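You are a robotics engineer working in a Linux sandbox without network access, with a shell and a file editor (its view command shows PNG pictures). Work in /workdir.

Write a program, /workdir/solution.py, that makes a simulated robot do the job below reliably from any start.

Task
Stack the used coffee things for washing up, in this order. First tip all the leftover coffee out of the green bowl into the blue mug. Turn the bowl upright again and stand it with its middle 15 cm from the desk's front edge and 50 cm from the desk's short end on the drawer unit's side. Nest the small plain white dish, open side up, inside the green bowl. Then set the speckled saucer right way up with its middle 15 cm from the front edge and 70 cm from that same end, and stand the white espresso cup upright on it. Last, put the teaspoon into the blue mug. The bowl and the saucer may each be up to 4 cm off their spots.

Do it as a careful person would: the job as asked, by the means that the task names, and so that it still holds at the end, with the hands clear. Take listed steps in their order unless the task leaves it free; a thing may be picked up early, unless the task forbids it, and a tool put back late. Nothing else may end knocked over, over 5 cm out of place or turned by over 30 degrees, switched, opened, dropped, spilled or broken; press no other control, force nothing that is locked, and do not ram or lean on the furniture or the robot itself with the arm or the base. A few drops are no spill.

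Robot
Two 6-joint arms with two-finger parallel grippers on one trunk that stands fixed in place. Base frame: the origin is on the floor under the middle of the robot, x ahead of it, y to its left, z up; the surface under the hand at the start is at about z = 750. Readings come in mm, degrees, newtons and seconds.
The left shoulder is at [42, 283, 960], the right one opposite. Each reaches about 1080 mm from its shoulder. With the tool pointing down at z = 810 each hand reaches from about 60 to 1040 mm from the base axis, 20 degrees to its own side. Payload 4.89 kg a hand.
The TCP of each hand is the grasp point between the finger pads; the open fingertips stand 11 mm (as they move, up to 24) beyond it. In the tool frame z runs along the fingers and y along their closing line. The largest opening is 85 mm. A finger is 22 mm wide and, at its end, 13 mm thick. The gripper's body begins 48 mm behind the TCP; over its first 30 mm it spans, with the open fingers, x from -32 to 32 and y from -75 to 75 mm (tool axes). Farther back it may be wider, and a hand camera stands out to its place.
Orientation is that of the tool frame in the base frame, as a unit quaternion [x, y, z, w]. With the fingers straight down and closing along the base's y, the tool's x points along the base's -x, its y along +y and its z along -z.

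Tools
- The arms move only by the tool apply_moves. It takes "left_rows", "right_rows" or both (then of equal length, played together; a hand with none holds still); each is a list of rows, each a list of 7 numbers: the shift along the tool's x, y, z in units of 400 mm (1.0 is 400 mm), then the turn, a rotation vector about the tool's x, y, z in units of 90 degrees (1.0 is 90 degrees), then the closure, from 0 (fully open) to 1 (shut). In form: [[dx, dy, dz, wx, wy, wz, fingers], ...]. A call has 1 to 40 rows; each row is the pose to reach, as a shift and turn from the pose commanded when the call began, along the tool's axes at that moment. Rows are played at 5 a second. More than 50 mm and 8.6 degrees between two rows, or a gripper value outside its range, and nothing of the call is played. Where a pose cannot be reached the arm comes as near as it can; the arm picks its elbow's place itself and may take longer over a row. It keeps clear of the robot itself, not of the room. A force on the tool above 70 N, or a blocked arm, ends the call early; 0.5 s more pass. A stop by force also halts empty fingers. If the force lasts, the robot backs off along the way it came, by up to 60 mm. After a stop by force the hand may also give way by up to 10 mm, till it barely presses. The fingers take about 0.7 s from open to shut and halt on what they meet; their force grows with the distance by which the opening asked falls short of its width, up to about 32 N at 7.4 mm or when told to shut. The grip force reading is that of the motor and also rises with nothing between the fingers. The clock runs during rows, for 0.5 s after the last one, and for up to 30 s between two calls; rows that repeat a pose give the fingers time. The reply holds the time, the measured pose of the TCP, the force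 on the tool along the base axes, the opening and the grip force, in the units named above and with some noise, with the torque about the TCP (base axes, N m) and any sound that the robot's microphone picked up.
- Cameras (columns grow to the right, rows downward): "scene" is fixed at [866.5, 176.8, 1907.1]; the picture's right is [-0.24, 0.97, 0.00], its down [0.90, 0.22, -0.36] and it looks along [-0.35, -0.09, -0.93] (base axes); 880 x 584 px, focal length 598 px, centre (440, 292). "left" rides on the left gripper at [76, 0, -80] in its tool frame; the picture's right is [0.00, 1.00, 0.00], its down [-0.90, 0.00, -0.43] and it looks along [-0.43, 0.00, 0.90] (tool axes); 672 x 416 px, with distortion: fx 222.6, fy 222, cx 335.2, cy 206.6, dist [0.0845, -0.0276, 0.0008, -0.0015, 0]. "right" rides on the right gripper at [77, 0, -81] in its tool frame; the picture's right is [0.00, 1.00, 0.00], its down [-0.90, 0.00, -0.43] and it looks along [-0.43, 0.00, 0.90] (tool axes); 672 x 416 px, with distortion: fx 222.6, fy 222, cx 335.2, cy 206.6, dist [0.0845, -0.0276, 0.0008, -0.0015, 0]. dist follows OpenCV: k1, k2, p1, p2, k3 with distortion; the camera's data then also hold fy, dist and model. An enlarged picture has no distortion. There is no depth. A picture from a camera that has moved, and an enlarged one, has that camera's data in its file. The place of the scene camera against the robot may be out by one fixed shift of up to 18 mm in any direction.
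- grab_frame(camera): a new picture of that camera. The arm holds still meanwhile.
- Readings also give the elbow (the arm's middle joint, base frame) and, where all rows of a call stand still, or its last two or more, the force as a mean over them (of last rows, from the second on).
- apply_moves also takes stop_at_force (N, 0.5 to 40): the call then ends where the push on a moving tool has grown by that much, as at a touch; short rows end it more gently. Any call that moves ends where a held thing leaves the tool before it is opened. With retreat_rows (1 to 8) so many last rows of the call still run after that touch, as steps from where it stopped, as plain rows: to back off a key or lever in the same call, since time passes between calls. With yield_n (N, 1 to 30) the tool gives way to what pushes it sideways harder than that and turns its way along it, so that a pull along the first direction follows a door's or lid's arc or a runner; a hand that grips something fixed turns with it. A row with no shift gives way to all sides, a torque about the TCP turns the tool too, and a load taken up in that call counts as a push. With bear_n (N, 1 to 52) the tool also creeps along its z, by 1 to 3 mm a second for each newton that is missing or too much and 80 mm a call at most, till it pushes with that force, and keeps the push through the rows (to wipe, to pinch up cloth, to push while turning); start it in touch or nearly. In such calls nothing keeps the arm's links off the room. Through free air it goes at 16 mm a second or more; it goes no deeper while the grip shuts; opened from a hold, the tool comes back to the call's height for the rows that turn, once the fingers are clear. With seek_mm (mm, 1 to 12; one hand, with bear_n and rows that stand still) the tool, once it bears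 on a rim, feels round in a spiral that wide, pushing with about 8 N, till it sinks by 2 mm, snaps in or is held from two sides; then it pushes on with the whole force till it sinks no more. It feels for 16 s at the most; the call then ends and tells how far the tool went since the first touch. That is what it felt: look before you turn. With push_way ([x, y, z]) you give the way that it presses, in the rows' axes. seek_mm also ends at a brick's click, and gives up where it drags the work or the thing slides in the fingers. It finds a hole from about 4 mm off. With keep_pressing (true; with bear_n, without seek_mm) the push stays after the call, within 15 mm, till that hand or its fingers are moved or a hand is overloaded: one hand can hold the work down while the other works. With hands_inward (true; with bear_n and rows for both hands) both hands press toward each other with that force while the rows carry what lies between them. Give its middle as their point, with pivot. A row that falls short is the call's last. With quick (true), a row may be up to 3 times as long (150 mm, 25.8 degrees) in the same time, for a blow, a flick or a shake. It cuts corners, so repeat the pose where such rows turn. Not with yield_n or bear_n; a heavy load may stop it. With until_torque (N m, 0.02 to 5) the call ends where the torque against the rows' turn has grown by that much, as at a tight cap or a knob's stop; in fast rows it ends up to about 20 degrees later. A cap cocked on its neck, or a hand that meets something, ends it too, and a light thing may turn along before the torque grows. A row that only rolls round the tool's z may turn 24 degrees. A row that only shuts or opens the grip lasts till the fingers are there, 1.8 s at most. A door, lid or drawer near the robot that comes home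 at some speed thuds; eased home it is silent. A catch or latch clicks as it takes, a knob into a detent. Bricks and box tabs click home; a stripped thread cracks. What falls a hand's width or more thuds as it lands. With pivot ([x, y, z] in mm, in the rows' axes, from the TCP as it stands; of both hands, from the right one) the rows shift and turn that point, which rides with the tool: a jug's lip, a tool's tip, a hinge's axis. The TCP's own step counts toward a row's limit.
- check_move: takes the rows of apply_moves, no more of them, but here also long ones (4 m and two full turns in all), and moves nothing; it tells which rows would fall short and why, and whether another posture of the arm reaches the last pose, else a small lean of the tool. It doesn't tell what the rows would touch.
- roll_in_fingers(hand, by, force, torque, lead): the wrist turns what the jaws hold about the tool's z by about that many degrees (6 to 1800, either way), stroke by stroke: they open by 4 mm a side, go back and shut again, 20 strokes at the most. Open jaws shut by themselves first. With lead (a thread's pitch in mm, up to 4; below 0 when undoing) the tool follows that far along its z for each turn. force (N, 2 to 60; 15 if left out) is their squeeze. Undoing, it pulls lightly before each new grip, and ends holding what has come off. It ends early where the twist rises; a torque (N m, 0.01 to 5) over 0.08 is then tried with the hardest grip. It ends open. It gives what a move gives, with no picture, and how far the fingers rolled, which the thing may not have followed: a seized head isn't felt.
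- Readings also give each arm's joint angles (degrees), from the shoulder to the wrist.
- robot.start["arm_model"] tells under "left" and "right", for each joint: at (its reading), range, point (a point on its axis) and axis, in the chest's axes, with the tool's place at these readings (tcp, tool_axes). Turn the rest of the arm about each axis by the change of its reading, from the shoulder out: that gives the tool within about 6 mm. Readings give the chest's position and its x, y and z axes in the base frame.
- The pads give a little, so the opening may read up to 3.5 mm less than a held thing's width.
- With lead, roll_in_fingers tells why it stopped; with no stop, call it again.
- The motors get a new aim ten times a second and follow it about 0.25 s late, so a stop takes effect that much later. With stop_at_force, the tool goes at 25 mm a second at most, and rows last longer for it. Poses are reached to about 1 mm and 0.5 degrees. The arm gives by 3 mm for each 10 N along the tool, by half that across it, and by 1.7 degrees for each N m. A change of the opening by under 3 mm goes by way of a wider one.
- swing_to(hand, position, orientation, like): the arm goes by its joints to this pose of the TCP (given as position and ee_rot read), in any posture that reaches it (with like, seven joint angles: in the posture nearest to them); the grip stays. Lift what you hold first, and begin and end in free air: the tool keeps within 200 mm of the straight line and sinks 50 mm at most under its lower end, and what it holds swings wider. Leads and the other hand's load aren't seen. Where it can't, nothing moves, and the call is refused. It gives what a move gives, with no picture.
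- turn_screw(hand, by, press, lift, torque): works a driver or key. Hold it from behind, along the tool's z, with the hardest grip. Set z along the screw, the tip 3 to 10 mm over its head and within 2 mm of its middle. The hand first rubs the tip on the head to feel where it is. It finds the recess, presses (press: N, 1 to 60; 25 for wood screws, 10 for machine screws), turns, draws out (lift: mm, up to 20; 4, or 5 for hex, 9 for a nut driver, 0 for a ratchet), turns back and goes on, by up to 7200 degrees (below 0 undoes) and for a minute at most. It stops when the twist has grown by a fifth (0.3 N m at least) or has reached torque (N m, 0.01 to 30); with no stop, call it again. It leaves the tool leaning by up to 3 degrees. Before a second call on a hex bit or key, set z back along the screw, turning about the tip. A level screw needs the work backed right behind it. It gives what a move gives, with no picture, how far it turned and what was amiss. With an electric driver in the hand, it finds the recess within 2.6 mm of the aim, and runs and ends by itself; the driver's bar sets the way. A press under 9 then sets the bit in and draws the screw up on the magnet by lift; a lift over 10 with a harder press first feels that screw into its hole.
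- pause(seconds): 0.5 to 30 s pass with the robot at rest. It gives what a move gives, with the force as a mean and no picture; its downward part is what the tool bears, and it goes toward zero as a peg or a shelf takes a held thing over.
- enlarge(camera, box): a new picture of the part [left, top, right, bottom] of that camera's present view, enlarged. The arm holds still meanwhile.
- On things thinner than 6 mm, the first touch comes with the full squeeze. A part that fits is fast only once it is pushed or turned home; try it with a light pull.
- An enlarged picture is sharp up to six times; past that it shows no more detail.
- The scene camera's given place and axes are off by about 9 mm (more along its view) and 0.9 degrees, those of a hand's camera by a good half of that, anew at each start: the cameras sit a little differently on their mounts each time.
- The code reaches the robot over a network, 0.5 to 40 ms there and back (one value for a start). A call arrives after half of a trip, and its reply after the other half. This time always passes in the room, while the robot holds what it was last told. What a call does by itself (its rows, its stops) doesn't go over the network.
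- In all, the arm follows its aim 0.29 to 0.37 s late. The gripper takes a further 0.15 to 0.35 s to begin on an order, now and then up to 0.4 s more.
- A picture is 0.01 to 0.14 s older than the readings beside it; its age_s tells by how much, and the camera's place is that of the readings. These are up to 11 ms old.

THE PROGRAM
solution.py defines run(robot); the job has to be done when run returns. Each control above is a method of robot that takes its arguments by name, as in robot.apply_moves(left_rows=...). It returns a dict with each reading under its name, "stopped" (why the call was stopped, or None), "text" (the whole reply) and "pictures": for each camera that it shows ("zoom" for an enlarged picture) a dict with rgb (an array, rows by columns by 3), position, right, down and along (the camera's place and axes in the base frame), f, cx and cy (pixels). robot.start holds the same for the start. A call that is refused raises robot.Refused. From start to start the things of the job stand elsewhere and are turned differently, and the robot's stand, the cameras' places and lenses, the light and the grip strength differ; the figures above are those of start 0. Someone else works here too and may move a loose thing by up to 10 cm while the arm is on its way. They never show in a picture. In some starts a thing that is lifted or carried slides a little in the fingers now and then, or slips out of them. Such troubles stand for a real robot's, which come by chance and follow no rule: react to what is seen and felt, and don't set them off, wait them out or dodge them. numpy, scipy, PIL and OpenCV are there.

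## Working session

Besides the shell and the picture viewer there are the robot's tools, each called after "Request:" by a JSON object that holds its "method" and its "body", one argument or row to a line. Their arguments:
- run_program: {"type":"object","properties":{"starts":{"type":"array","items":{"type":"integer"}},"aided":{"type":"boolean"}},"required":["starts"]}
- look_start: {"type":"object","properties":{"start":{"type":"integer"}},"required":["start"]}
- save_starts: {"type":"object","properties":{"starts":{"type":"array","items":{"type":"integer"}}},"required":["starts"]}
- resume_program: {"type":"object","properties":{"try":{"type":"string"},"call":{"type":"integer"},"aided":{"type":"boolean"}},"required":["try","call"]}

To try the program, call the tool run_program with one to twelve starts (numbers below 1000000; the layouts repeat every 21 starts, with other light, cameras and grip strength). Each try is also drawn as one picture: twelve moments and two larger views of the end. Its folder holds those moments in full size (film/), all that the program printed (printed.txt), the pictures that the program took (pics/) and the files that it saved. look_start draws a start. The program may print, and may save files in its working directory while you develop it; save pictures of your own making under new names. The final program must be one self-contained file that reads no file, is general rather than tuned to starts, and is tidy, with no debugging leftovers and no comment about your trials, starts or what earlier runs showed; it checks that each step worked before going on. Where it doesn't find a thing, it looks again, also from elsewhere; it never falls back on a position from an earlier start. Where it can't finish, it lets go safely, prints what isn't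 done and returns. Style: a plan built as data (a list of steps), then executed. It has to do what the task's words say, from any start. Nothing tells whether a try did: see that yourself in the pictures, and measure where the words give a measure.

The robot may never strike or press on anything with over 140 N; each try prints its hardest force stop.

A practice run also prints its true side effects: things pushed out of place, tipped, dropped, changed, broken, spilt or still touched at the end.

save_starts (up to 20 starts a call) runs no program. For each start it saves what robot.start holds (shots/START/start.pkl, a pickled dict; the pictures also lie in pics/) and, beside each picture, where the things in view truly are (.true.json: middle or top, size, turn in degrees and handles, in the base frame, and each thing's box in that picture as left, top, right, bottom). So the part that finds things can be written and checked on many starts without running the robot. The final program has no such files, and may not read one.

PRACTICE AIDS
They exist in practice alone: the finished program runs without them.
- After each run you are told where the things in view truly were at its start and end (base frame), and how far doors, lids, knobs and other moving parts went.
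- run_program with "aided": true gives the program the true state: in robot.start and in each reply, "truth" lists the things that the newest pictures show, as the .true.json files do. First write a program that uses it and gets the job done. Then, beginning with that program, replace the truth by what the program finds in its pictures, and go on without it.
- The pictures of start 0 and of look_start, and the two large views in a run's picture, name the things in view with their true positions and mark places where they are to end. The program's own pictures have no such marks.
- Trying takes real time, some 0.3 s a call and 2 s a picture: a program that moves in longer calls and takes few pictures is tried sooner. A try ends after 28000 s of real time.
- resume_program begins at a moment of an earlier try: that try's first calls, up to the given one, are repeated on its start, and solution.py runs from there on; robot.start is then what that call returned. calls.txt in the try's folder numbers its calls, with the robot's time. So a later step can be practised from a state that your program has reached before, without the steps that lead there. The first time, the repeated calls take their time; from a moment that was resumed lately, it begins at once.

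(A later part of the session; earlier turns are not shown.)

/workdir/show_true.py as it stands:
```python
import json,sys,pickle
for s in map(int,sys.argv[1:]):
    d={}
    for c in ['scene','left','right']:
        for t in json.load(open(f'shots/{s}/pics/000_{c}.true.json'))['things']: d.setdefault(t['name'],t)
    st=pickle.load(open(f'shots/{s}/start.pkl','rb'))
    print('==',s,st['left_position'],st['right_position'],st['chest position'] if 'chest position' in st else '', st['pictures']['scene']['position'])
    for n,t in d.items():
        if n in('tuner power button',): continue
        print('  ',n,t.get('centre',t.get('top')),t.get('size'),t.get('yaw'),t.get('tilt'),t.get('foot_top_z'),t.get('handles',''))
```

```bash
cd /workdir; mkdir -p v; cat > mont.py <<'E'
import sys,cv2,numpy as np
def mont(ims,cols,out,scale=1.0,labels=None):
    ims=[cv2.resize(i,None,fx=scale,fy=scale,interpolation=cv2.INTER_AREA if scale<1 else cv2.INTER_CUBIC) if scale!=1 else i.copy() for i in ims]
    h=max(i.shape[0] for i in ims);w=max(i.shape[1] for i in ims)
    rows=(len(ims)+cols-1)//cols
    M=np.zeros((rows*h,cols*w,3),np.uint8)
    for k,i in enumerate(ims):
        if i.ndim==2:i=np.dstack([i]*3)
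        if labels: 
            i=np.ascontiguousarray(i); cv2.putText(i,str(labels[k]),(4,16),0,0.5,(0,255,255),1,cv2.LINE_AA)
        M[k//cols*h:k//cols*h+i.shape[0],k%cols*w:k%cols*w+i.shape[1]]=i
    cv2.imwrite(out,M)
if __name__=='__main__':
    out,cols,sc=sys.argv[1],int(sys.argv[2]),float(sys.argv[3])
    mont([cv2.imread(f) for f in sys.argv[4:]],cols,out,sc,[f[-28:] for f in sys.argv[4:]])
E
python3 mont.py v/a.png 3 0.7 $(for i in 1 2 3 4 5 6 7 8 9; do echo shots/$i/pics/000_scene.png; done)
python3 mont.py v/b.png 3 0.7 $(for i in 10 11 12 13 14 15 16 17 18; do echo shots/$i/pics/000_scene.png; done)
python3 show_true.py 20 21 22 23 24 25 | grep -E "==|bowl|mug|dish|saucer|cup|spoon|desk"
```

```text
== 20 [452.3, 142.8, 1192.1] [488.3, -275.4, 1215.5] [-0.1, -0.0, 960.0] [ 830.4  -28.8 1946.9]
   slop bowl [670.0, 55.0, 779.0] [122.0, 119.0, 58.0] -90.0 0 [750.0, 808.0] 
   mug [529.0, -273.0, 797.0] [116.0, 78.0, 95.0] -33.0 0 [750.0, 845.0] [[574.0, -302.0, 805.0]]
   side desk top [550.0, 100.0, 750.0] [960.0, 340.0] -90.0 None None 
   sugar dish [885.0, 210.0, 765.0] [96.0, 94.0, 31.0] -90.0 0 [750.0, 781.0] 
   saucer [795.0, -75.0, 758.0] [120.0, 118.0, 16.0] -90.0 0 [750.0, 766.0] 
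   espresso cup [910.0, -150.0, 778.0] [84.0, 60.0, 56.0] -130.0 0 [750.0, 806.0] [[885.0, -180.0, 787.0]]
   teaspoon [800.0, 40.0, 757.0] [140.0, 29.0, 14.0] -28.0 0 [750.0, 764.0] [[783.0, 49.0, 757.0]]
== 21 [511.4, 229.5, 1137.2] [498.2, -257.0, 1186.4] [0.1, -0.1, 959.9] [ 880.8   -4.4 1906.8]
   slop bowl [588.0, 11.0, 779.0] [122.0, 119.0, 58.0] 116.0 0 [750.0, 808.0] 
   mug [451.0, -274.0, 797.0] [116.0, 78.0, 95.0] -145.0 0 [750.0, 845.0] [[408.0, -305.0, 805.0]]
   side desk top [500.0, 100.0, 750.0] [960.0, 340.0] -90.0 None None 
   sugar dish [835.0, 210.0, 765.0] [96.0, 94.0, 31.0] -90.0 0 [750.0, 781.0] 
   saucer [745.0, -75.0, 758.0] [120.0, 118.0, 16.0] -90.0 0 [750.0, 766.0] 
   espresso cup [876.0, -156.0, 778.0] [84.0, 60.0, 56.0] 146.0 0 [750.0, 806.0] [[844.0, -134.0, 787.0]]
   teaspoon [845.0, 69.0, 757.0] [140.0, 29.0, 14.0] 37.0 0 [750.0, 764.0] [[830.0, 57.0, 757.0]]
== 22 [463.5, 101.3, 1173.9] [502.5, -248.0, 1204.5] [0.1, 0.1, 959.8] [ 862.1  -73.  1911.4]
   slop bowl [644.0, -42.0, 779.0] [122.0, 119.0, 58.0] 165.0 0 [750.0, 808.0] 
   mug [451.0, -266.0, 797.0] [116.0, 78.0, 95.0] 41.0 0 [750.0, 845.0] [[492.0, -231.0, 805.0]]
   side desk top [550.0, 50.0, 750.0] [960.0, 340.0] -90.0 None None 
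   sugar dish [885.0, 160.0, 765.0] [96.0, 94.0, 31.0] -90.0 0 [750.0, 781.0] 
   saucer [795.0, -125.0, 758.0] [120.0, 118.0, 16.0] -90.0 0 [750.0, 766.0] 
   espresso cup [910.0, -200.0, 778.0] [84.0, 60.0, 56.0] -130.0 0 [750.0, 806.0] [[885.0, -230.0, 787.0]]
   teaspoon [880.0, 24.0, 757.0] [140.0, 29.0, 14.0] -162.0 0 [750.0, 764.0] [[898.0, 30.0, 757.0]]
== 23 [579.1, 203.1, 1127.7] [505.3, -242.7, 1224.7] [-0.1, -0.1, 959.9] [ 981.8  -89.3 1914.4]
   slop bowl [699.0, -46.0, 779.0] [122.0, 119.0, 58.0] 100.0 0 [750.0, 808.0] 
   mug [477.0, -385.0, 797.0] [116.0, 78.0, 95.0] -129.0 0 [750.0, 845.0] [[443.0, -426.0, 805.0]]
   side desk top [600.0, 50.0, 750.0] [960.0, 340.0] -90.0 None None 
   sugar dish [935.0, 160.0, 765.0] [96.0, 94.0, 31.0] -90.0 0 [750.0, 781.0] 
   saucer [845.0, -125.0, 758.0] [120.0, 118.0, 16.0] -90.0 0 [750.0, 766.0] 
   espresso cup [968.0, -202.0, 778.0] [84.0, 60.0, 56.0] 168.0 0 [750.0, 806.0] [[931.0, -194.0, 787.0]]
   teaspoon [930.0, -7.0, 757.0] [140.0, 29.0, 14.0] -172.0 0 [750.0, 764.0] [[949.0, -4.0, 757.0]]
== 24 [540.3, 149.3, 1168.6] [485.5, -280.3, 1189.0] [0.0, -0.3, 959.9] [ 888.3   54.6 1941.4]
   slop bowl [646.0, 4.0, 779.0] [122.0, 119.0, 58.0] -175.0 0 [750.0, 808.0] 
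   mug [436.0, -328.0, 797.0] [116.0, 78.0, 95.0] -24.0 0 [750.0, 845.0] [[485.0, -350.0, 805.0]]
   side desk top [550.0, 100.0, 750.0] [960.0, 340.0] -90.0 None None 
   sugar dish [956.0, 96.0, 765.0] [96.0, 94.0, 31.0] -176.0 0 [750.0, 781.0] 
   saucer [795.0, -75.0, 758.0] [120.0, 118.0, 16.0] -90.0 0 [750.0, 766.0] 
   espresso cup [910.0, -150.0, 778.0] [84.0, 60.0, 56.0] -130.0 0 [750.0, 806.0] [[885.0, -179.0, 787.0]]
   teaspoon [828.0, 69.0, 757.0] [140.0, 29.0, 14.0] 43.0 0 [750.0, 764.0] [[814.0, 56.0, 757.0]]
== 25 [514.5, 222.3, 1176.9] [483.1, -284.1, 1222.6] [0.1, 0.0, 960.0] [ 531.5   66.6 1985.1]
   slop bowl [670.0, 55.0, 779.0] [122.0, 119.0, 58.0] -90.0 0 [750.0, 808.0] 
   mug [490.0, -270.0, 797.0] [116.0, 78.0, 95.0] -75.0 0 [750.0, 845.0] [[504.0, -322.0, 805.0]]
   side desk top [550.0, 100.0, 750.0] [960.0, 340.0] -90.0 None None 
   sugar dish [885.0, 210.0, 765.0] [96.0, 94.0, 31.0] -90.0 0 [750.0, 781.0] 
   saucer [795.0, -75.0, 758.0] [120.0, 118.0, 16.0] -90.0 0 [750.0, 766.0] 
   espresso cup [910.0, -150.0, 778.0] [84.0, 60.0, 56.0] -130.0 0 [750.0, 806.0] [[885.0, -180.0, 787.0]]
   teaspoon [916.0, 49.0, 757.0] [140.0, 29.0, 14.0] 168.0 0 [750.0, 764.0] [[935.0, 45.0, 757.0]]
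```

View /workdir/v/a.png

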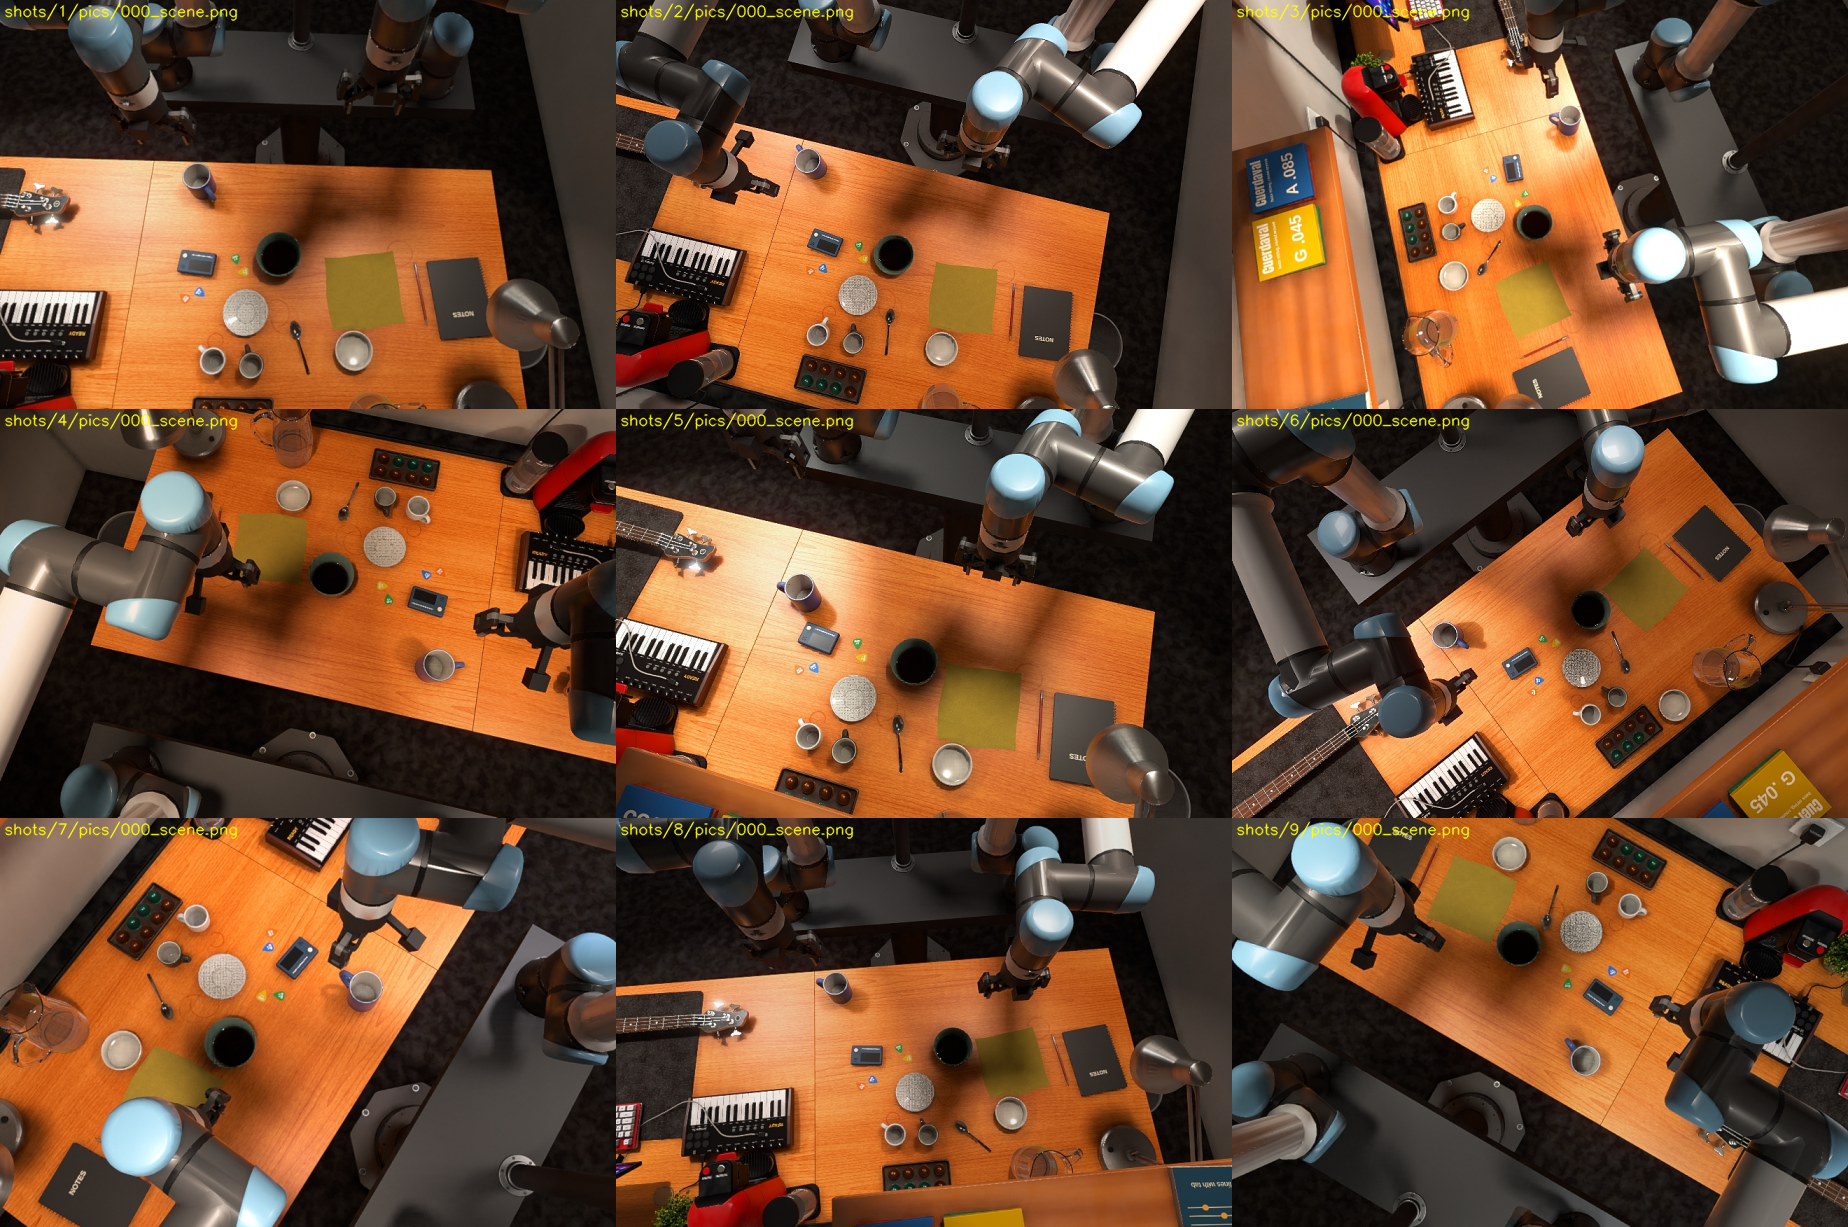

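```bash
cd /workdir; mkdir -p dev; cat > dev/base.py <<'E'
import math, time, pickle
import numpy as np, cv2
from scipy.spatial.transform import Rotation as Rot

DOWN = np.diag([-1.0, 1.0, -1.0])
def unit(v):
    v = np.asarray(v, float); return v / np.linalg.norm(v)
def rot(axis, deg):
    return Rot.from_rotvec(unit(axis) * math.radians(deg)).as_matrix()
def Rz(d): return rot([0,0,1], d)
class Bot:
    def __init__(s, robot):
        s.r = robot; s.last = robot.start; s.grip = {'left':0.0,'right':0.0}
        s.st = dict(robot.start)
    def note(s, rep):
        s.last = rep; s.st.update({k:v for k,v in rep.items()}); return rep
    def pose(s, h):
        return np.array(s.st[h+'_position'], float), Rot.from_quat(s.st[h+'_ee_rot']).as_matrix()
    def rows(s, h, way, grip=None, step=40, turn=7.5):
        p0, R0 = s.pose(h); pa, Ra = p0, R0; out=[]
        g = s.grip[h] if grip is None else grip
        for pb, Rb in way:
            pb=np.asarray(pb,float)
            w = Rot.from_matrix(Ra.T @ Rb).as_rotvec()
            n = max(1, math.ceil(np.linalg.norm(pb-pa)/step), math.ceil(np.degrees(np.linalg.norm(w))/turn))
            for k in range(1, n+1):
                p = pa + (pb-pa)*k/n; R = Ra @ Rot.from_rotvec(w*k/n).as_matrix()
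                out.append([*(R0.T@(p-p0)/400), *(Rot.from_matrix(R0.T@R).as_rotvec()/(math.pi/2)), g])
            pa, Ra = pb, Rb
        return [[float(x) for x in r] for r in out]
    def go(s, h, way, grip=None, step=40, turn=7.5, **kw):
        if grip is not None: s.grip[h]=grip
        rows = s.rows(h, way, grip, step, turn)
        if len(rows)>40:
            s.note(s.r.apply_moves(**{h+'_rows':rows[:40]}, **kw))
            return s.go(h, way[-1:], grip, step, turn, **kw)
        rep = s.note(s.r.apply_moves(**{h+'_rows':rows}, **kw))
        if rep['stopped']: print('STOPPED', rep['stopped'])
        return rep
    def say(s,h,tag=''):
        st=s.st; print(tag, 't',st['t'], h, st[h+'_position'], 'F',st[h+'_wrist_force'],'T',st[h+'_ft_torque'],'w',st[h+'_width'],'ff',st[h+'_finger_force'],'q',st[h+'_joint angles'])
def project(pic, P):
    d = np.atleast_2d(P) - pic['position']
    x = d@pic['right']/(d@pic['along']); y = d@pic['down']/(d@pic['along'])
    if pic.get('dist') is not None:
        k1,k2,p1,p2,k3 = pic['dist']; r2=x*x+y*y; f=1+r2*(k1+r2*(k2+r2*k3))
        x,y = x*f+2*p1*x*y+p2*(r2+2*x*x), y*f+p1*(r2+2*y*y)+2*p2*x*y
    return np.c_[pic['f']*x+pic['cx'], pic.get('fy',pic['f'])*y+pic['cy']]
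E
cat > dev/e1.py <<'E'
def run(robot):
    b=Bot(robot)
    T={t['name']:t for t in robot.start['truth']} if isinstance(robot.start['truth'],list) else robot.start['truth']
    print(type(robot.start['truth']), str(robot.start['truth'])[:600])
    def zoom(h,name,r=85):
        pic=b.last['pictures'].get(h) or robot.grab_frame(camera=h)['pictures'][h]
        c=np.array(T[name]['centre']); u=project(pic,c)[0]; d=np.linalg.norm(c-pic['position'])
        s=max(r*pic['f']/d,35)
        box=[int(max(0,u[0]-s*1.3)),int(max(0,u[1]-s)),int(min(671,u[0]+s*1.3)),int(min(415,u[1]+s))]
        t0=time.time(); z=robot.enlarge(camera=h,box=box); 
        print(name,box,{k:(v if k!='rgb' else v.shape) for k,v in z['pictures']['zoom'].items()},z.get('t'),time.time()-t0, list(z.keys()))
    t0=time.time()
    rep=b.go('left',[([560,60,980],DOWN)]); print(time.time()-t0, rep['text'], list(rep['pictures']))
    zoom('left','slop bowl'); zoom('left','saucer')
    b.go('left',[([720,100,930],DOWN)]); b.say('left')
    zoom('left','sugar dish'); zoom('left','teaspoon'); zoom('left','saucer');zoom('left','espresso cup',60)
    # low side views
    R=rot([0,1,0],-35)@DOWN
    b.go('left',[([560,200,950],DOWN),([420,170,815],R)]); b.say('left')
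    zoom('left','slop bowl');zoom('left','sugar dish');zoom('left','saucer');zoom('left','teaspoon')
    R=rot([0,1,0],-50)@DOWN
    b.go('left',[([420,170,815],R),([600,200,800],R)]); b.say('left')
    zoom('left','sugar dish');zoom('left','saucer');zoom('left','teaspoon')
    b.go('left',[([500,250,1000],DOWN)])
    b.go('right',[([420,-274,980],DOWN)]); zoom('right','mug')
    R=Rz(45)@rot([0,1,0],-45)@DOWN
    b.go('right',[([600,-240,950],DOWN),([640,-200,815],R)]); b.say('right')
    zoom('right','saucer');zoom('right','espresso cup',60)
    b.go('right',[([600,-240,1000],DOWN)])
E
cat dev/base.py dev/e1.py > solution.py
```

```text
(no output)
```

Request:
{"method": "run_program", "body": {
  "starts": [0],
  "aided": true
}}

```text
start 0: the program ran to its end; ended at 20 s after 40 calls; force stops 0; side effects: none; picture: runs/003_start0/film.png
truly, at the start (base frame, mm): slop bowl middle [588.0, 11.0, 779.0], turned 116.0 degrees; mug middle [451.0, -274.0, 797.0], turned -145.0 degrees; side desk top top [500.0, 100.0, 750.0], turned -90.0 degrees; sugar dish middle [835.0, 210.0, 765.0], turned -90.0 degrees; saucer middle [745.0, -75.0, 758.0], turned -90.0 degrees; espresso cup middle [876.0, -156.0, 778.0], turned 146.0 degrees; teaspoon middle [845.0, 69.0, 757.0], turned 37.0 degrees; tuner power button middle [597.0, -252.0, 770.0], slid to -0.0 (shut 0.0, open 2.0); chromatic tuner middle [615.0, -220.0, 758.0], turned -96.0 degrees; pick middle [601.0, -115.0, 751.0], turned 112.0 degrees
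truly, at the end (base frame, mm): slop bowl middle [588.0, 11.0, 779.0], turned 116.0 degrees; mug middle [451.0, -274.0, 797.0], turned -145.0 degrees; side desk top top [500.0, 100.0, 750.0], turned -90.0 degrees; sugar dish middle [835.0, 210.0, 765.0], turned -90.0 degrees; saucer middle [745.0, -75.0, 758.0], turned -90.0 degrees; espresso cup middle [876.0, -156.0, 778.0], turned 146.0 degrees; teaspoon middle [845.0, 69.0, 757.0], turned 37.0 degrees; tuner power button middle [597.0, -252.0, 770.0], slid to -0.0 (shut 0.0, open 2.0); chromatic tuner middle [615.0, -220.0, 758.0], turned -96.0 degrees; pick middle [696.0, -204.0, 750.0], turned 147.0 degrees; pick middle [709.0, -246.0, 750.0], turned -36.0 degrees; pick middle [601.0, -115.0, 751.0], turned 112.0 degrees; pick middle [635.0, -92.0, 751.0], turned 9.0 degrees; cleaning cloth middle [678.0, 243.0, 751.0]; pencil middle [680.0, 400.0, 754.0], turned 7.0 degrees; bass c piano key middle [740.0, -479.0, 777.0], slid to -0.0 (shut 0.0, open 6.0)
truly, parts that move: tuner power button slides from 0 (shut) to 2 (open) mm: -0 at the start, -0 to -0 on the way, -0 at the end; bass c piano key slides from 0 (shut) to 6 (open) mm: -0 at the start, -0 to -0 on the way, -0 at the end
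 ]), 'right': array([ 3.2e-03,  1.0e+00, -4.0e-04]), 'down': array([ 2.519e-01, -4.000e-04,  9.678e-01]), 'along': array([ 0.9677, -0.0032, -0.2519]), 'f': 850.2, 'cx': 306.5, 'cy': 59.6, 'age_s': 0.049, 'rgb': (416, 672, 3)} None 1.1021900177001953 ['stopped', 'text', '3.82 times; it has an f, cx and cy of its own', 'truth', 'pictures']
saucer [15, 184, 146, 286] {'position': array([491.5, 198.4, 792.1]), 'right': array([ 3.3e-03,  1.0e+00, -7.0e-04]), 'down': array([ 2.512e-01, -2.000e-04,  9.679e-01]), 'along': array([ 0.9679, -0.0033, -0.2512]), 'f': 951.4, 'cx': 1361.0, 'cy': 92.8, 'age_s': 0.029, 'rgb': (416, 672, 3)} None 0.8515782356262207 ['stopped', 'text', '4.27 times; it has an f, cx and cy of its own', 'truth', 'pictures']
teaspoon [187, 191, 317, 291] {'position': array([491.5, 198.3, 792.1]), 'right': array([ 3.4e-03,  1.0e+00, -8.0e-04]), 'down': array([ 2.508e-01, -1.000e-04,  9.680e-01]), 'along': array([ 0.968 , -0.0035, -0.2508]), 'f': 934.2, 'cx': 674.4, 'cy': 65.5, 'age_s': 0.029, 'rgb': (416, 672, 3)} None 0.8698253631591797 ['stopped', 'text', '4.20 times; it has an f, cx and cy of its own', 'truth', 'pictures']
mug [249, 127, 421, 259] {'position': array([ 343.2, -274.9, 1061.4]), 'right': array([8.e-04, 1.e+00, 5.e-04]), 'down': array([ 9.023e-01, -9.000e-04,  4.312e-01]), 'along': array([ 4.312e-01,  1.000e-04, -9.023e-01]), 'f': 705.5, 'cx': 336.1, 'cy': 250.4, 'age_s': 0.05, 'rgb': (416, 672, 3)} None 0.8935215473175049 ['stopped', 'text', '3.17 times; it has an f, cx and cy of its own', 'truth', 'pictures']
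 t 17.3 right [639.3, -199.9, 815.9] F [-0.2, 0.0, 1.2] T [-0.02, 0.01, -0.02] w 85.3 ff 0.1 q [-4.3, 35.4, 0.0, 126.9, 195.2, 57.9, -39.4]
saucer [259, 168, 433, 301] {'position': array([ 560. , -279.6,  819.1]), 'right': array([-0.7051,  0.7091, -0.0011]), 'down': array([0.2397, 0.2397, 0.9408]), 'along': array([ 0.6675,  0.6631, -0.339 ]), 'f': 702.3, 'cx': 302.5, 'cy': 121.8, 'age_s': 0.038, 'rgb': (416, 672, 3)} None 1.1138768196105957 ['stopped', 'text', '3.15 times; it has an f, cx and cy of its own', 'truth', 'pictures']
espresso cup [184, 216, 285, 294] {'position': array([ 559.9, -279.5,  819.1]), 'right': array([-0.7051,  0.7091, -0.0008]), 'down': array([0.2394, 0.2391, 0.9411]), 'along': array([ 0.6675,  0.6633, -0.3384]), 'f': 1200.5, 'cx': 862.9, 'cy': -48.7, 'age_s': 0.028, 'rgb': (416, 672, 3)} None 0.7327065467834473 ['stopped', 'text', '5.39 times; it has an f, cx and cy of its own', 'truth', 'pictures']
```

```bash
cd /workdir; cd runs/003_start0; ls . pics film | head -120 | tr '\n' ' '; head -c 2500 printed.txt; head -5 calls.txt; cd /workdir; python3 mont.py v/a.png 3 0.9 $(ls runs/003_start0/pics/*zoom.png | head -9);  python3 mont.py v/b.png 3 0.9 $(ls runs/003_start0/pics/*zoom.png | tail -7)
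```

```text
.: calls.txt film film.png pics printed.txt solution.py  film: 00_0s.png 01_0s.png 02_7s.png 03_7s.png 04_7s.png 05_14s.png 06_14s.png 07_20s.png 08_20s.png 09_20s.png 10_20s.png 11_20s.png  pics: 000_left.json 000_left.png 000_right.json 000_right.png 000_scene.json 000_scene.png 002_left.json 002_left.png 003_zoom.json 003_zoom.png 004_left.json 004_left.png 005_zoom.json 005_zoom.png 007_left.json 007_left.png 008_zoom.json 008_zoom.png 009_left.json 009_left.png 010_zoom.json 010_zoom.png 011_left.json 011_left.png 012_zoom.json 012_zoom.png 013_left.json 013_left.png 014_zoom.json 014_zoom.png 017_left.json 017_left.png 018_zoom.json 018_zoom.png 019_left.json 019_left.png 020_zoom.json 020_zoom.png 021_left.json 021_left.png 022_zoom.json 022_zoom.png 023_left.json 023_left.png 024_zoom.json 024_zoom.png 026_left.json 026_left.png 027_zoom.json 027_zoom.png 028_left.json 028_left.png 029_zoom.json 029_zoom.png 030_left.json 030_left.png 031_zoom.json 031_zoom.png 035_right.json 035_right.png 036_zoom.json 036_zoom.png 038_right.json 038_right.png 039_zoom.json 039_zoom.png 040_right.json 040_right.png 041_zoom.json 041_zoom.png <class 'list'> [{'name': 'slop bowl', 'centre': [588.0, 11.0, 779.0], 'size': [122.0, 119.0, 58.0], 'yaw': 116.0, 'tilt': 0, 'foot_top_z': [750.0, 808.0]}, {'name': 'mug', 'centre': [451.0, -274.0, 797.0], 'size': [116.0, 78.0, 95.0], 'yaw': -145.0, 'tilt': 0, 'foot_top_z': [750.0, 845.0], 'handles': [[408.0, -305.0, 805.0]]}, {'name': 'side desk top', 'top': [500.0, 100.0, 750.0], 'size': [960.0, 340.0], 'yaw': -90.0}, {'name': 'sugar dish', 'centre': [835.0, 210.0, 765.0], 'size': [96.0, 94.0, 31.0], 'yaw': -90.0, 'tilt': 0, 'foot_top_z': [750.0, 781.0]}, {'name': 'saucer', 'centre': [745.0, -75.0, 758.0],
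1.8944616317749023 t: 2.1
left_position: [560.0, 59.8, 981.0]
left_ee_rot: [0.0, 1.0, 0.001, -0.001]
left_wrist_force: [-0.7, 0.1, 0.8]
left_ft_torque: [-0.03, -0.02, 0.0]
left_width: 85.2
left_finger_force: 0.1
left_joint angles: [23.3, 18.7, 0.0, 92.2, 110.7, 90.1, 23.2]
left_elbow: [183.1, 362.9, 1362.0]
right_position: [509.9, -232.6, 1162.2]
right_ee_rot: [0.0, 1.0, 0.0, 0.0]
right_wrist_force: [0.2, 0.1, 0.5]
right_ft_torque: [0.01, 0.01, -0.03]
right_width: 85.3
right_finger_force: 0.2
right_joint angles: [6.7, -3.1, 0.0, 90.2, 87.1, 90.0, 6.7]
right_elbow: [34.5, -415.6, 1384.1]
left joints allow a turn about the tool's z of: [190.0, -150.0]
chest position: [-0.1, 0.1, 959.8]
chest axes: [[1.0, -0.0001, 0.0001], [0.0001, 1.0, 0.0], [-0.0001, 0.0, 1.0]] []
slop bowl [218, 123, 380, 247] {'position': array([ 485. ,   58.6, 1061.8]), 'right': array([7.0e-04, 1.0e+00, 1.4e-03]), 'down': array([ 0.9029, -0.0012,  0.4299]), 'along': array([ 4.299e-01,  9.000e-04, -9.029e-01]), 'f': 752.3, 'cx': 453.9, 'cy': 279.7, 'age_s': 0.043, 'rgb': (416, 672, 3)} None 1.1795485019683838 ['stopped', 'text', '3.38 times; it has an f, cx and cy of its own', 'truth', 'pictures']
saucer [198, 222, 315, 312] {'position': array([ 484.9,   58.8, 1061.8]), 'right': array([7.e-04, 1.e+00, 6.e-04]), 'down': array([ 9.028e-01, -9.000e-04,  4.302e-01]), 'along': array([ 4.302e-01,  2.000e-04, -9.028e-01]), 'f': 1043.6, 'cx': 694.5, 'cy': -70.2, 'age_s': 0.044, 'rgb': (416, 672, 3)} None 0.8740365505218506 ['stopped', 'text', '4.69 times; it has an f, cx and cy of its own', 'truth', 'pictures']
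 t 4.0 left [719.5, 99.9, 927.9] F [0.1, -1.3, -0.2] T [0.02, -0.03, -0.03] w 85.2 ff 0.0 q [15.3, 36.5, 0.0, 73.2, 109.5, 89.9, 15.3]
sugar dish [343, 199, 493, 314] {'position': array([ 644.5,   99. , 1008.5]), 'right': array([ 7.e-04,  1.e+00, -2.e-04]), 'down': array([ 9.037e-01, -1 2.1 s apply_moves
2 2.1 s grab_frame
3 2.2 s enlarge
4 2.2 s grab_frame
5 2.3 s enlarge
```

View /workdir/v/a.png

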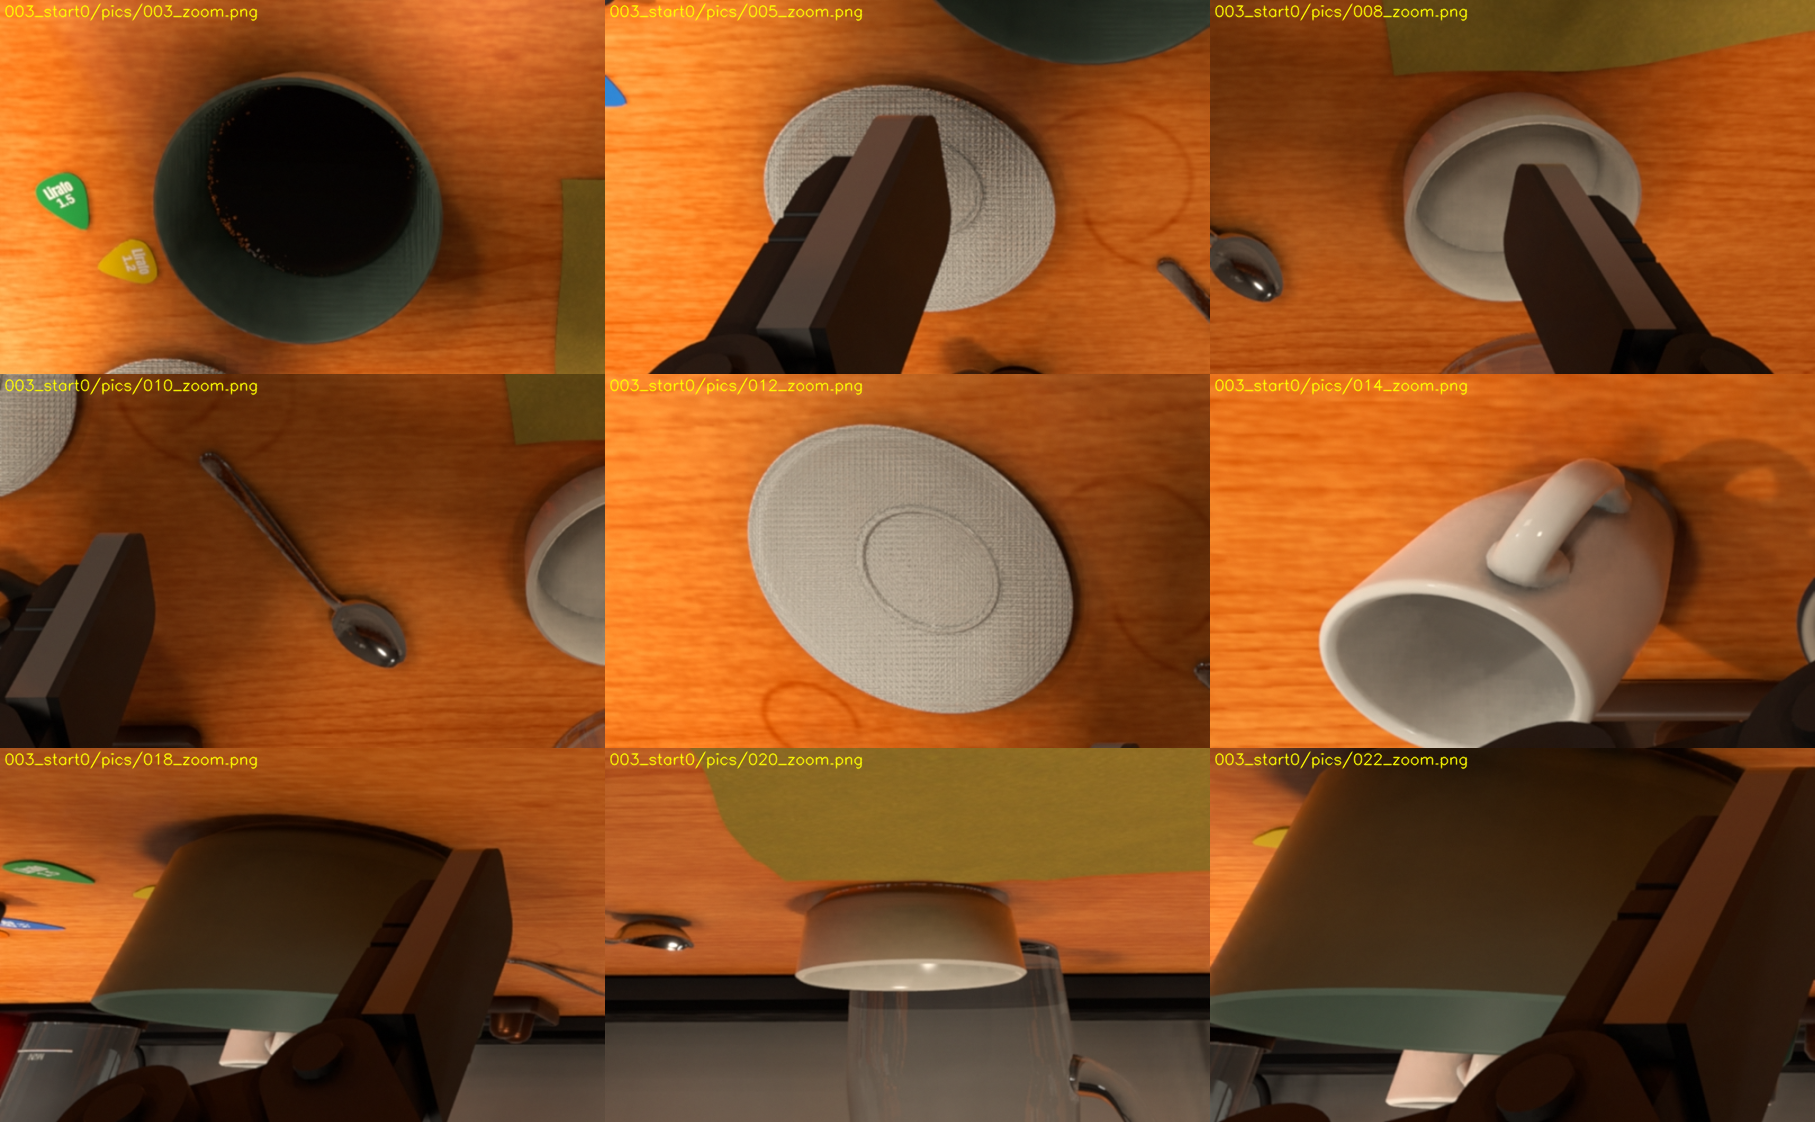

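View /workdir/v/b.png

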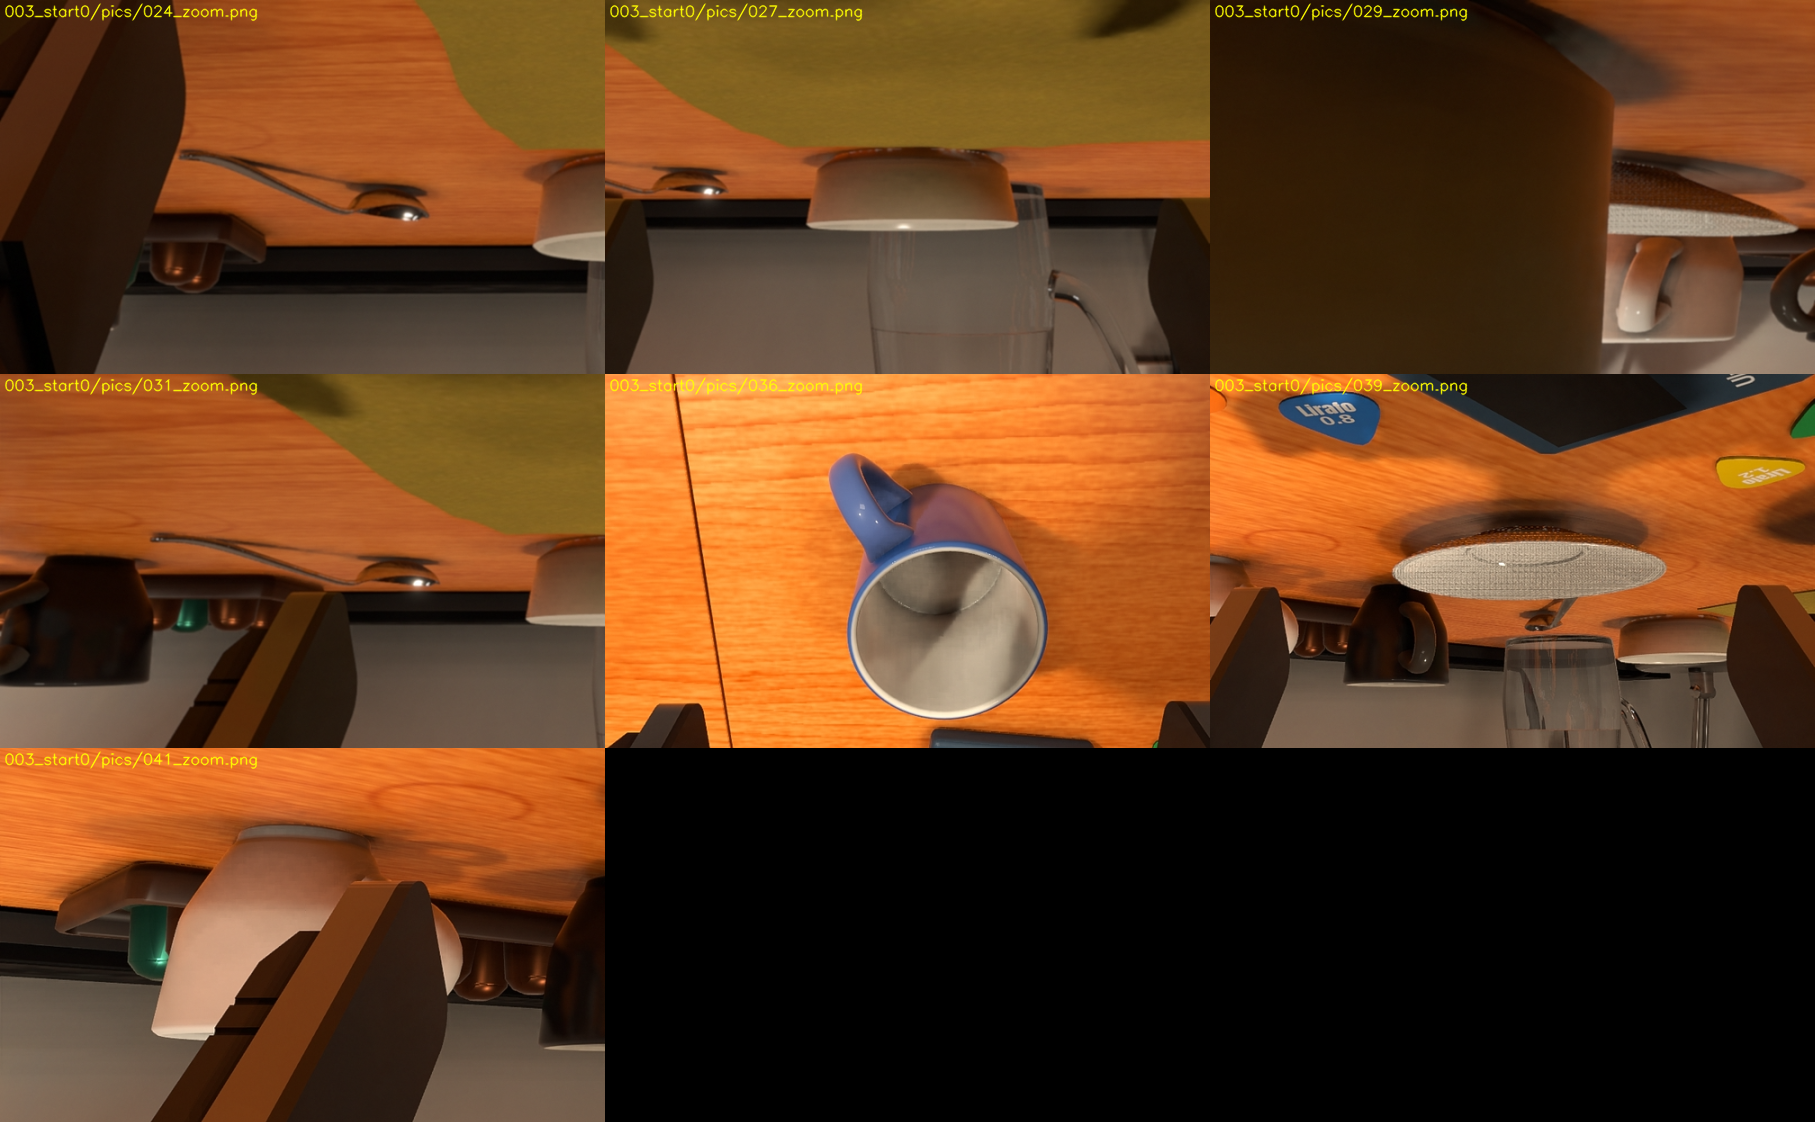

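```bash
cd /workdir; cat > dev/cam.py <<'E'
import json, math, numpy as np, cv2
from scipy.spatial.transform import Rotation as Rot
from scipy.optimize import least_squares
DESK=750.0
class View:
    def __init__(s, pic, fix=None):
        s.rgb=pic['rgb']; s.f=pic['f']; s.fy=pic.get('fy',pic['f']); s.c=np.array([pic['cx'],pic['cy']])
        s.dist=None if pic.get('dist') is None else np.array(pic['dist'],float)
        s.p0=np.array(pic['position'],float)
        s.R0=Rot.from_matrix(np.column_stack([pic['right'],pic['down'],pic['along']])).as_matrix()
        s.set(np.zeros(6) if fix is None else fix)
    def set(s,fix):
        s.p=s.p0+s.R0@fix[:3]; s.R=s.R0@Rot.from_rotvec(np.radians(fix[3:6])).as_matrix(); return s
    def px(s,P):
        d=(np.asarray(P,float)-s.p)@s.R; z=np.maximum(d[...,2],1e-3); x=d[...,0]/z; y=d[...,1]/z
        if s.dist is not None:
            k1,k2,p1,p2,k3=s.dist; r2=np.minimum(x*x+y*y,3.4); g=1+r2*(k1+r2*(k2+r2*k3))
            x,y=x*g+2*p1*x*y+p2*(r2+2*x*x), y*g+p1*(r2+2*y*y)+2*p2*x*y
        return np.stack([s.f*x+s.c[0], s.fy*y+s.c[1]],-1)
    def rays(s,uv):
        uv=np.asarray(uv,float).reshape(-1,2); n=(uv-s.c)/[s.f,s.fy]
        if s.dist is not None:
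            n=cv2.undistortPointsIter(n[:,None],np.eye(3),s.dist,None,None,(3,30,1e-7))[:,0]
        return np.c_[n,np.ones(len(n))]
    def hit(s,uv,z):
        d=s.rays(uv)@s.R.T; return s.p+d*((z-s.p[2])/d[:,2])[:,None]
    def ortho(s,x0,y0,nx,ny,res,z,img=None):
        X,Y=np.meshgrid(x0+res*np.arange(nx),y0+res*np.arange(ny),indexing='ij')
        uv=s.px(np.dstack([X,Y,np.full_like(X,z)])).astype(np.float32)
        h,w=s.rgb.shape[:2]
        ok=(uv[...,0]>1)&(uv[...,0]<w-2)&(uv[...,1]>1)&(uv[...,1]<h-2)
        return cv2.remap(s.rgb if img is None else img,np.clip(uv[...,0],-9,w+9),np.clip(uv[...,1],-9,h+9),cv2.INTER_LINEAR),ok
def load(path,fix=None):
    pic=json.load(open(path+'.json')); pic['rgb']=cv2.imread(path+'.png')[...,::-1].copy(); return View(pic,fix)
def matches(a,b,res=1.5,half=14,search=14):
    c=(a.hit([a.c],DESK)[0]+b.hit([b.c],DESK)[0])/2; n=int(800/res); x0,y0=c[0]-400,c[1]-400
    G=[]
    for v in (a,b):
        o,ok=v.ortho(x0,y0,n,n,res,DESK); g=np.log(o.astype(np.float32)[...,1]+12)
        g=cv2.GaussianBlur(g,(0,0),1.0)-cv2.GaussianBlur(g,(0,0),5); G.append((g,ok))
    ok=cv2.erode((G[0][1]&G[1][1]).astype(np.uint8),np.ones((2*(half+search)+3,)*2,np.uint8),borderValue=0)
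    pts=cv2.goodFeaturesToTrack(G[0][0],250,0.002,12,mask=ok,blockSize=9)
    A=[];B=[]
    for j,i in ([] if pts is None else pts[:,0].astype(int)):
        m=cv2.matchTemplate(G[1][0][i-half-search:i+half+search+1,j-half-search:j+half+search+1],G[0][0][i-half:i+half+1,j-half:j+half+1],cv2.TM_CCOEFF_NORMED)
        u,w=np.unravel_index(m.argmax(),m.shape)
        if m[u,w]<0.7 or min(u,w)==0 or max(u,w)==2*search: continue
        du=(m[u-1,w]-m[u+1,w])/(2*(m[u-1,w]+m[u+1,w]-2*m[u,w])); dw=(m[u,w-1]-m[u,w+1])/(2*(m[u,w-1]+m[u,w+1]-2*m[u,w]))
        A.append([x0+i*res,y0+j*res,DESK]);B.append([x0+(i+u+du-search)*res,y0+(j+w+dw-search)*res,DESK])
    return (a.rays(a.px(np.array(A))),b.rays(b.px(np.array(B)))) if A else (np.zeros((0,3)),)*2
def calibrate(views,verbose=False):
    fix=np.zeros(6)
    for rnd,search in enumerate((14,4)):
        for v in views: v.set(fix)
        M=[(a,b,*matches(a,b,search=search)) for i,a in enumerate(views) for b in views[:i]]
        def res(x):
            for v in views: v.set(x)
            out=[]
            for a,b,ra,rb in M:
                da=ra@a.R.T; db=rb@b.R.T
                out.append(((a.p+da*((DESK-a.p[2])/da[:,2])[:,None])-(b.p+db*((DESK-b.p[2])/db[:,2])[:,None]))[:,:2].ravel())
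            return np.r_[np.concatenate(out),x/[20,20,20,2,2,2]]
        for sc in (3,1,0.4): fix=least_squares(res,fix,loss='cauchy',f_scale=sc).x
        r=res(fix)[:-6].reshape(-1,2); e=np.hypot(*r.T)
        if verbose: print(fix.round(2),[len(m[2]) for m in M],'median',np.median(e).round(2),'inl',(e<1).sum())
    return fix
E
cat > dev/t1.py <<'E'
import sys,time; sys.path.insert(0,'dev')
from cam import *
d='runs/003_start0/pics/'
t=time.time()
fl=calibrate([load(d+n) for n in('000_left','002_left','007_left')],True);print(time.time()-t)
fr=calibrate([load(d+n) for n in('000_right','035_right')],True)
E
python3 dev/t1.py
```

```text
[-2.0645e+02  2.5400e+00 -1.0870e+01  1.4000e-01  5.3000e-01  6.0000e-02] [113, 112, 95] median 1.41 inl 142
[-1.7574e+02  2.0400e+00 -1.1070e+01  1.7000e-01  5.0000e-01  1.0000e-02] [83, 87, 79] median 1.04 inl 122
2.0953073501586914
[ 0.08  1.78 -3.95  0.22 -0.37  0.46] [88] median 0.36 inl 56
[ 0.05  1.71 -3.99  0.21 -0.35  0.45] [56] median 0.23 inl 48
```

```bash
cd /workdir; cat > dev/kin.py <<'E'
class Arm:
    """Kinematics of one arm, from the robot's own arm model."""
    J=[0,1,3,4,5,6]
    def __init__(s, start, side):
        m=start['arm_model'][side]; C=np.array(start['chest axes'],float).T; c=np.array(start['chest position'],float)
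        s.at=np.array(m['at'])[s.J]; s.range=np.array(m['range'])[s.J]
        s.point=np.array(m['point'])[s.J]@C.T+c; ax=np.array(m['axis'])[s.J]@C.T
        s.axis=ax/np.linalg.norm(ax,axis=1)[:,None]
        s.tcp=C@m['tcp']+c; s.R=Rot.from_matrix(C@np.array(m['tool_axes']).T).as_matrix()
        s.K=np.array([[[0,-z,y],[z,0,-x],[-y,x,0]] for x,y,z in s.axis]); s.K2=s.K@s.K
    def fk(s,q):
        a=np.radians(q-s.at); E=np.eye(3)+np.sin(a)[:,None,None]*s.K+(1-np.cos(a))[:,None,None]*s.K2
        R=np.eye(3); t=np.zeros(3); P=np.empty((6,3)); A=np.empty((6,3))
        for i in range(6):
            P[i]=R@s.point[i]+t; A[i]=R@s.axis[i]
            R=R@E[i]; t=P[i]-R@s.point[i]
        return R@s.tcp+t, R@s.R, P, A
    def ik(s,p,R,q):
        q=np.array(q,float)
        for _ in range(25):
            pc,Rc,P,A=s.fk(q); e=np.r_[(p-pc)/300, cv2.Rodrigues(R@Rc.T)[0][:,0]]
            if np.abs(e).max()<1e-3: return q
            J=np.vstack([np.cross(A,pc-P).T/300,A.T])
            d=J.T@np.linalg.solve(J@J.T+1e-4*np.eye(6),e)
            q+=np.degrees(d*min(1,0.4/np.abs(d).max()))
        return None
E
cat > dev/t2.py <<'E'
import pickle
exec(open('dev/base.py').read()); exec(open('dev/kin.py').read())
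st=pickle.load(open('shots/0/start.pkl','rb'))
a=Arm(st,'right'); 
print(a.fk(np.array([-4.3, 35.4, 126.9, 195.2, 57.9, -39.4])))
t=time.time(); print(a.ik(np.array([640,-200,815.]),Rz(45)@rot([0,1,0],-45)@DOWN,a.at),time.time()-t)
E
python3 dev/t2.py
python3 mont.py v/a.png 2 1.0 shots/3/pics/000_scene.png shots/6/pics/000_scene.png shots/8/pics/000_scene.png shots/18/pics/000_scene.png
```

```text
(array([ 638.82382202, -200.16924712,  814.97132642]), array([[-5.04771731e-01, -7.04587894e-01,  4.98759862e-01],
       [-5.01080345e-01,  7.09616718e-01,  4.95340894e-01],
       [-7.02939534e-01,  1.15316883e-04, -7.11249603e-01]]), array([[  59.916     , -419.912     ,  959.8       ],
       [  70.30131737, -282.27277614,  959.8       ],
       [ 305.95687122, -431.47894354, 1306.22450874],
       [ 424.78819586, -440.41366938,  932.83208369],
       [ 434.35407761, -313.82064233,  932.83940342],
       [ 568.01766494, -270.61094496,  916.04988658]]), array([[ 0.00000000e+00,  0.00000000e+00,  1.00000000e+00],
       [ 7.52603318e-02,  9.97163920e-01,  0.00000000e+00],
       [ 7.52603318e-02,  9.97163920e-01, -5.35098323e-18],
       [-7.52603318e-02, -9.97163920e-01, -1.64587551e-18],
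       [-8.37279004e-01,  6.31931165e-02, -5.43111866e-01],
       [ 4.98759856e-01,  4.95340895e-01, -7.11249607e-01]]))
[ -4.41326157  35.631703   126.75760487 195.43214543  57.51707826
 -39.55315374] 0.004018306732177734
```

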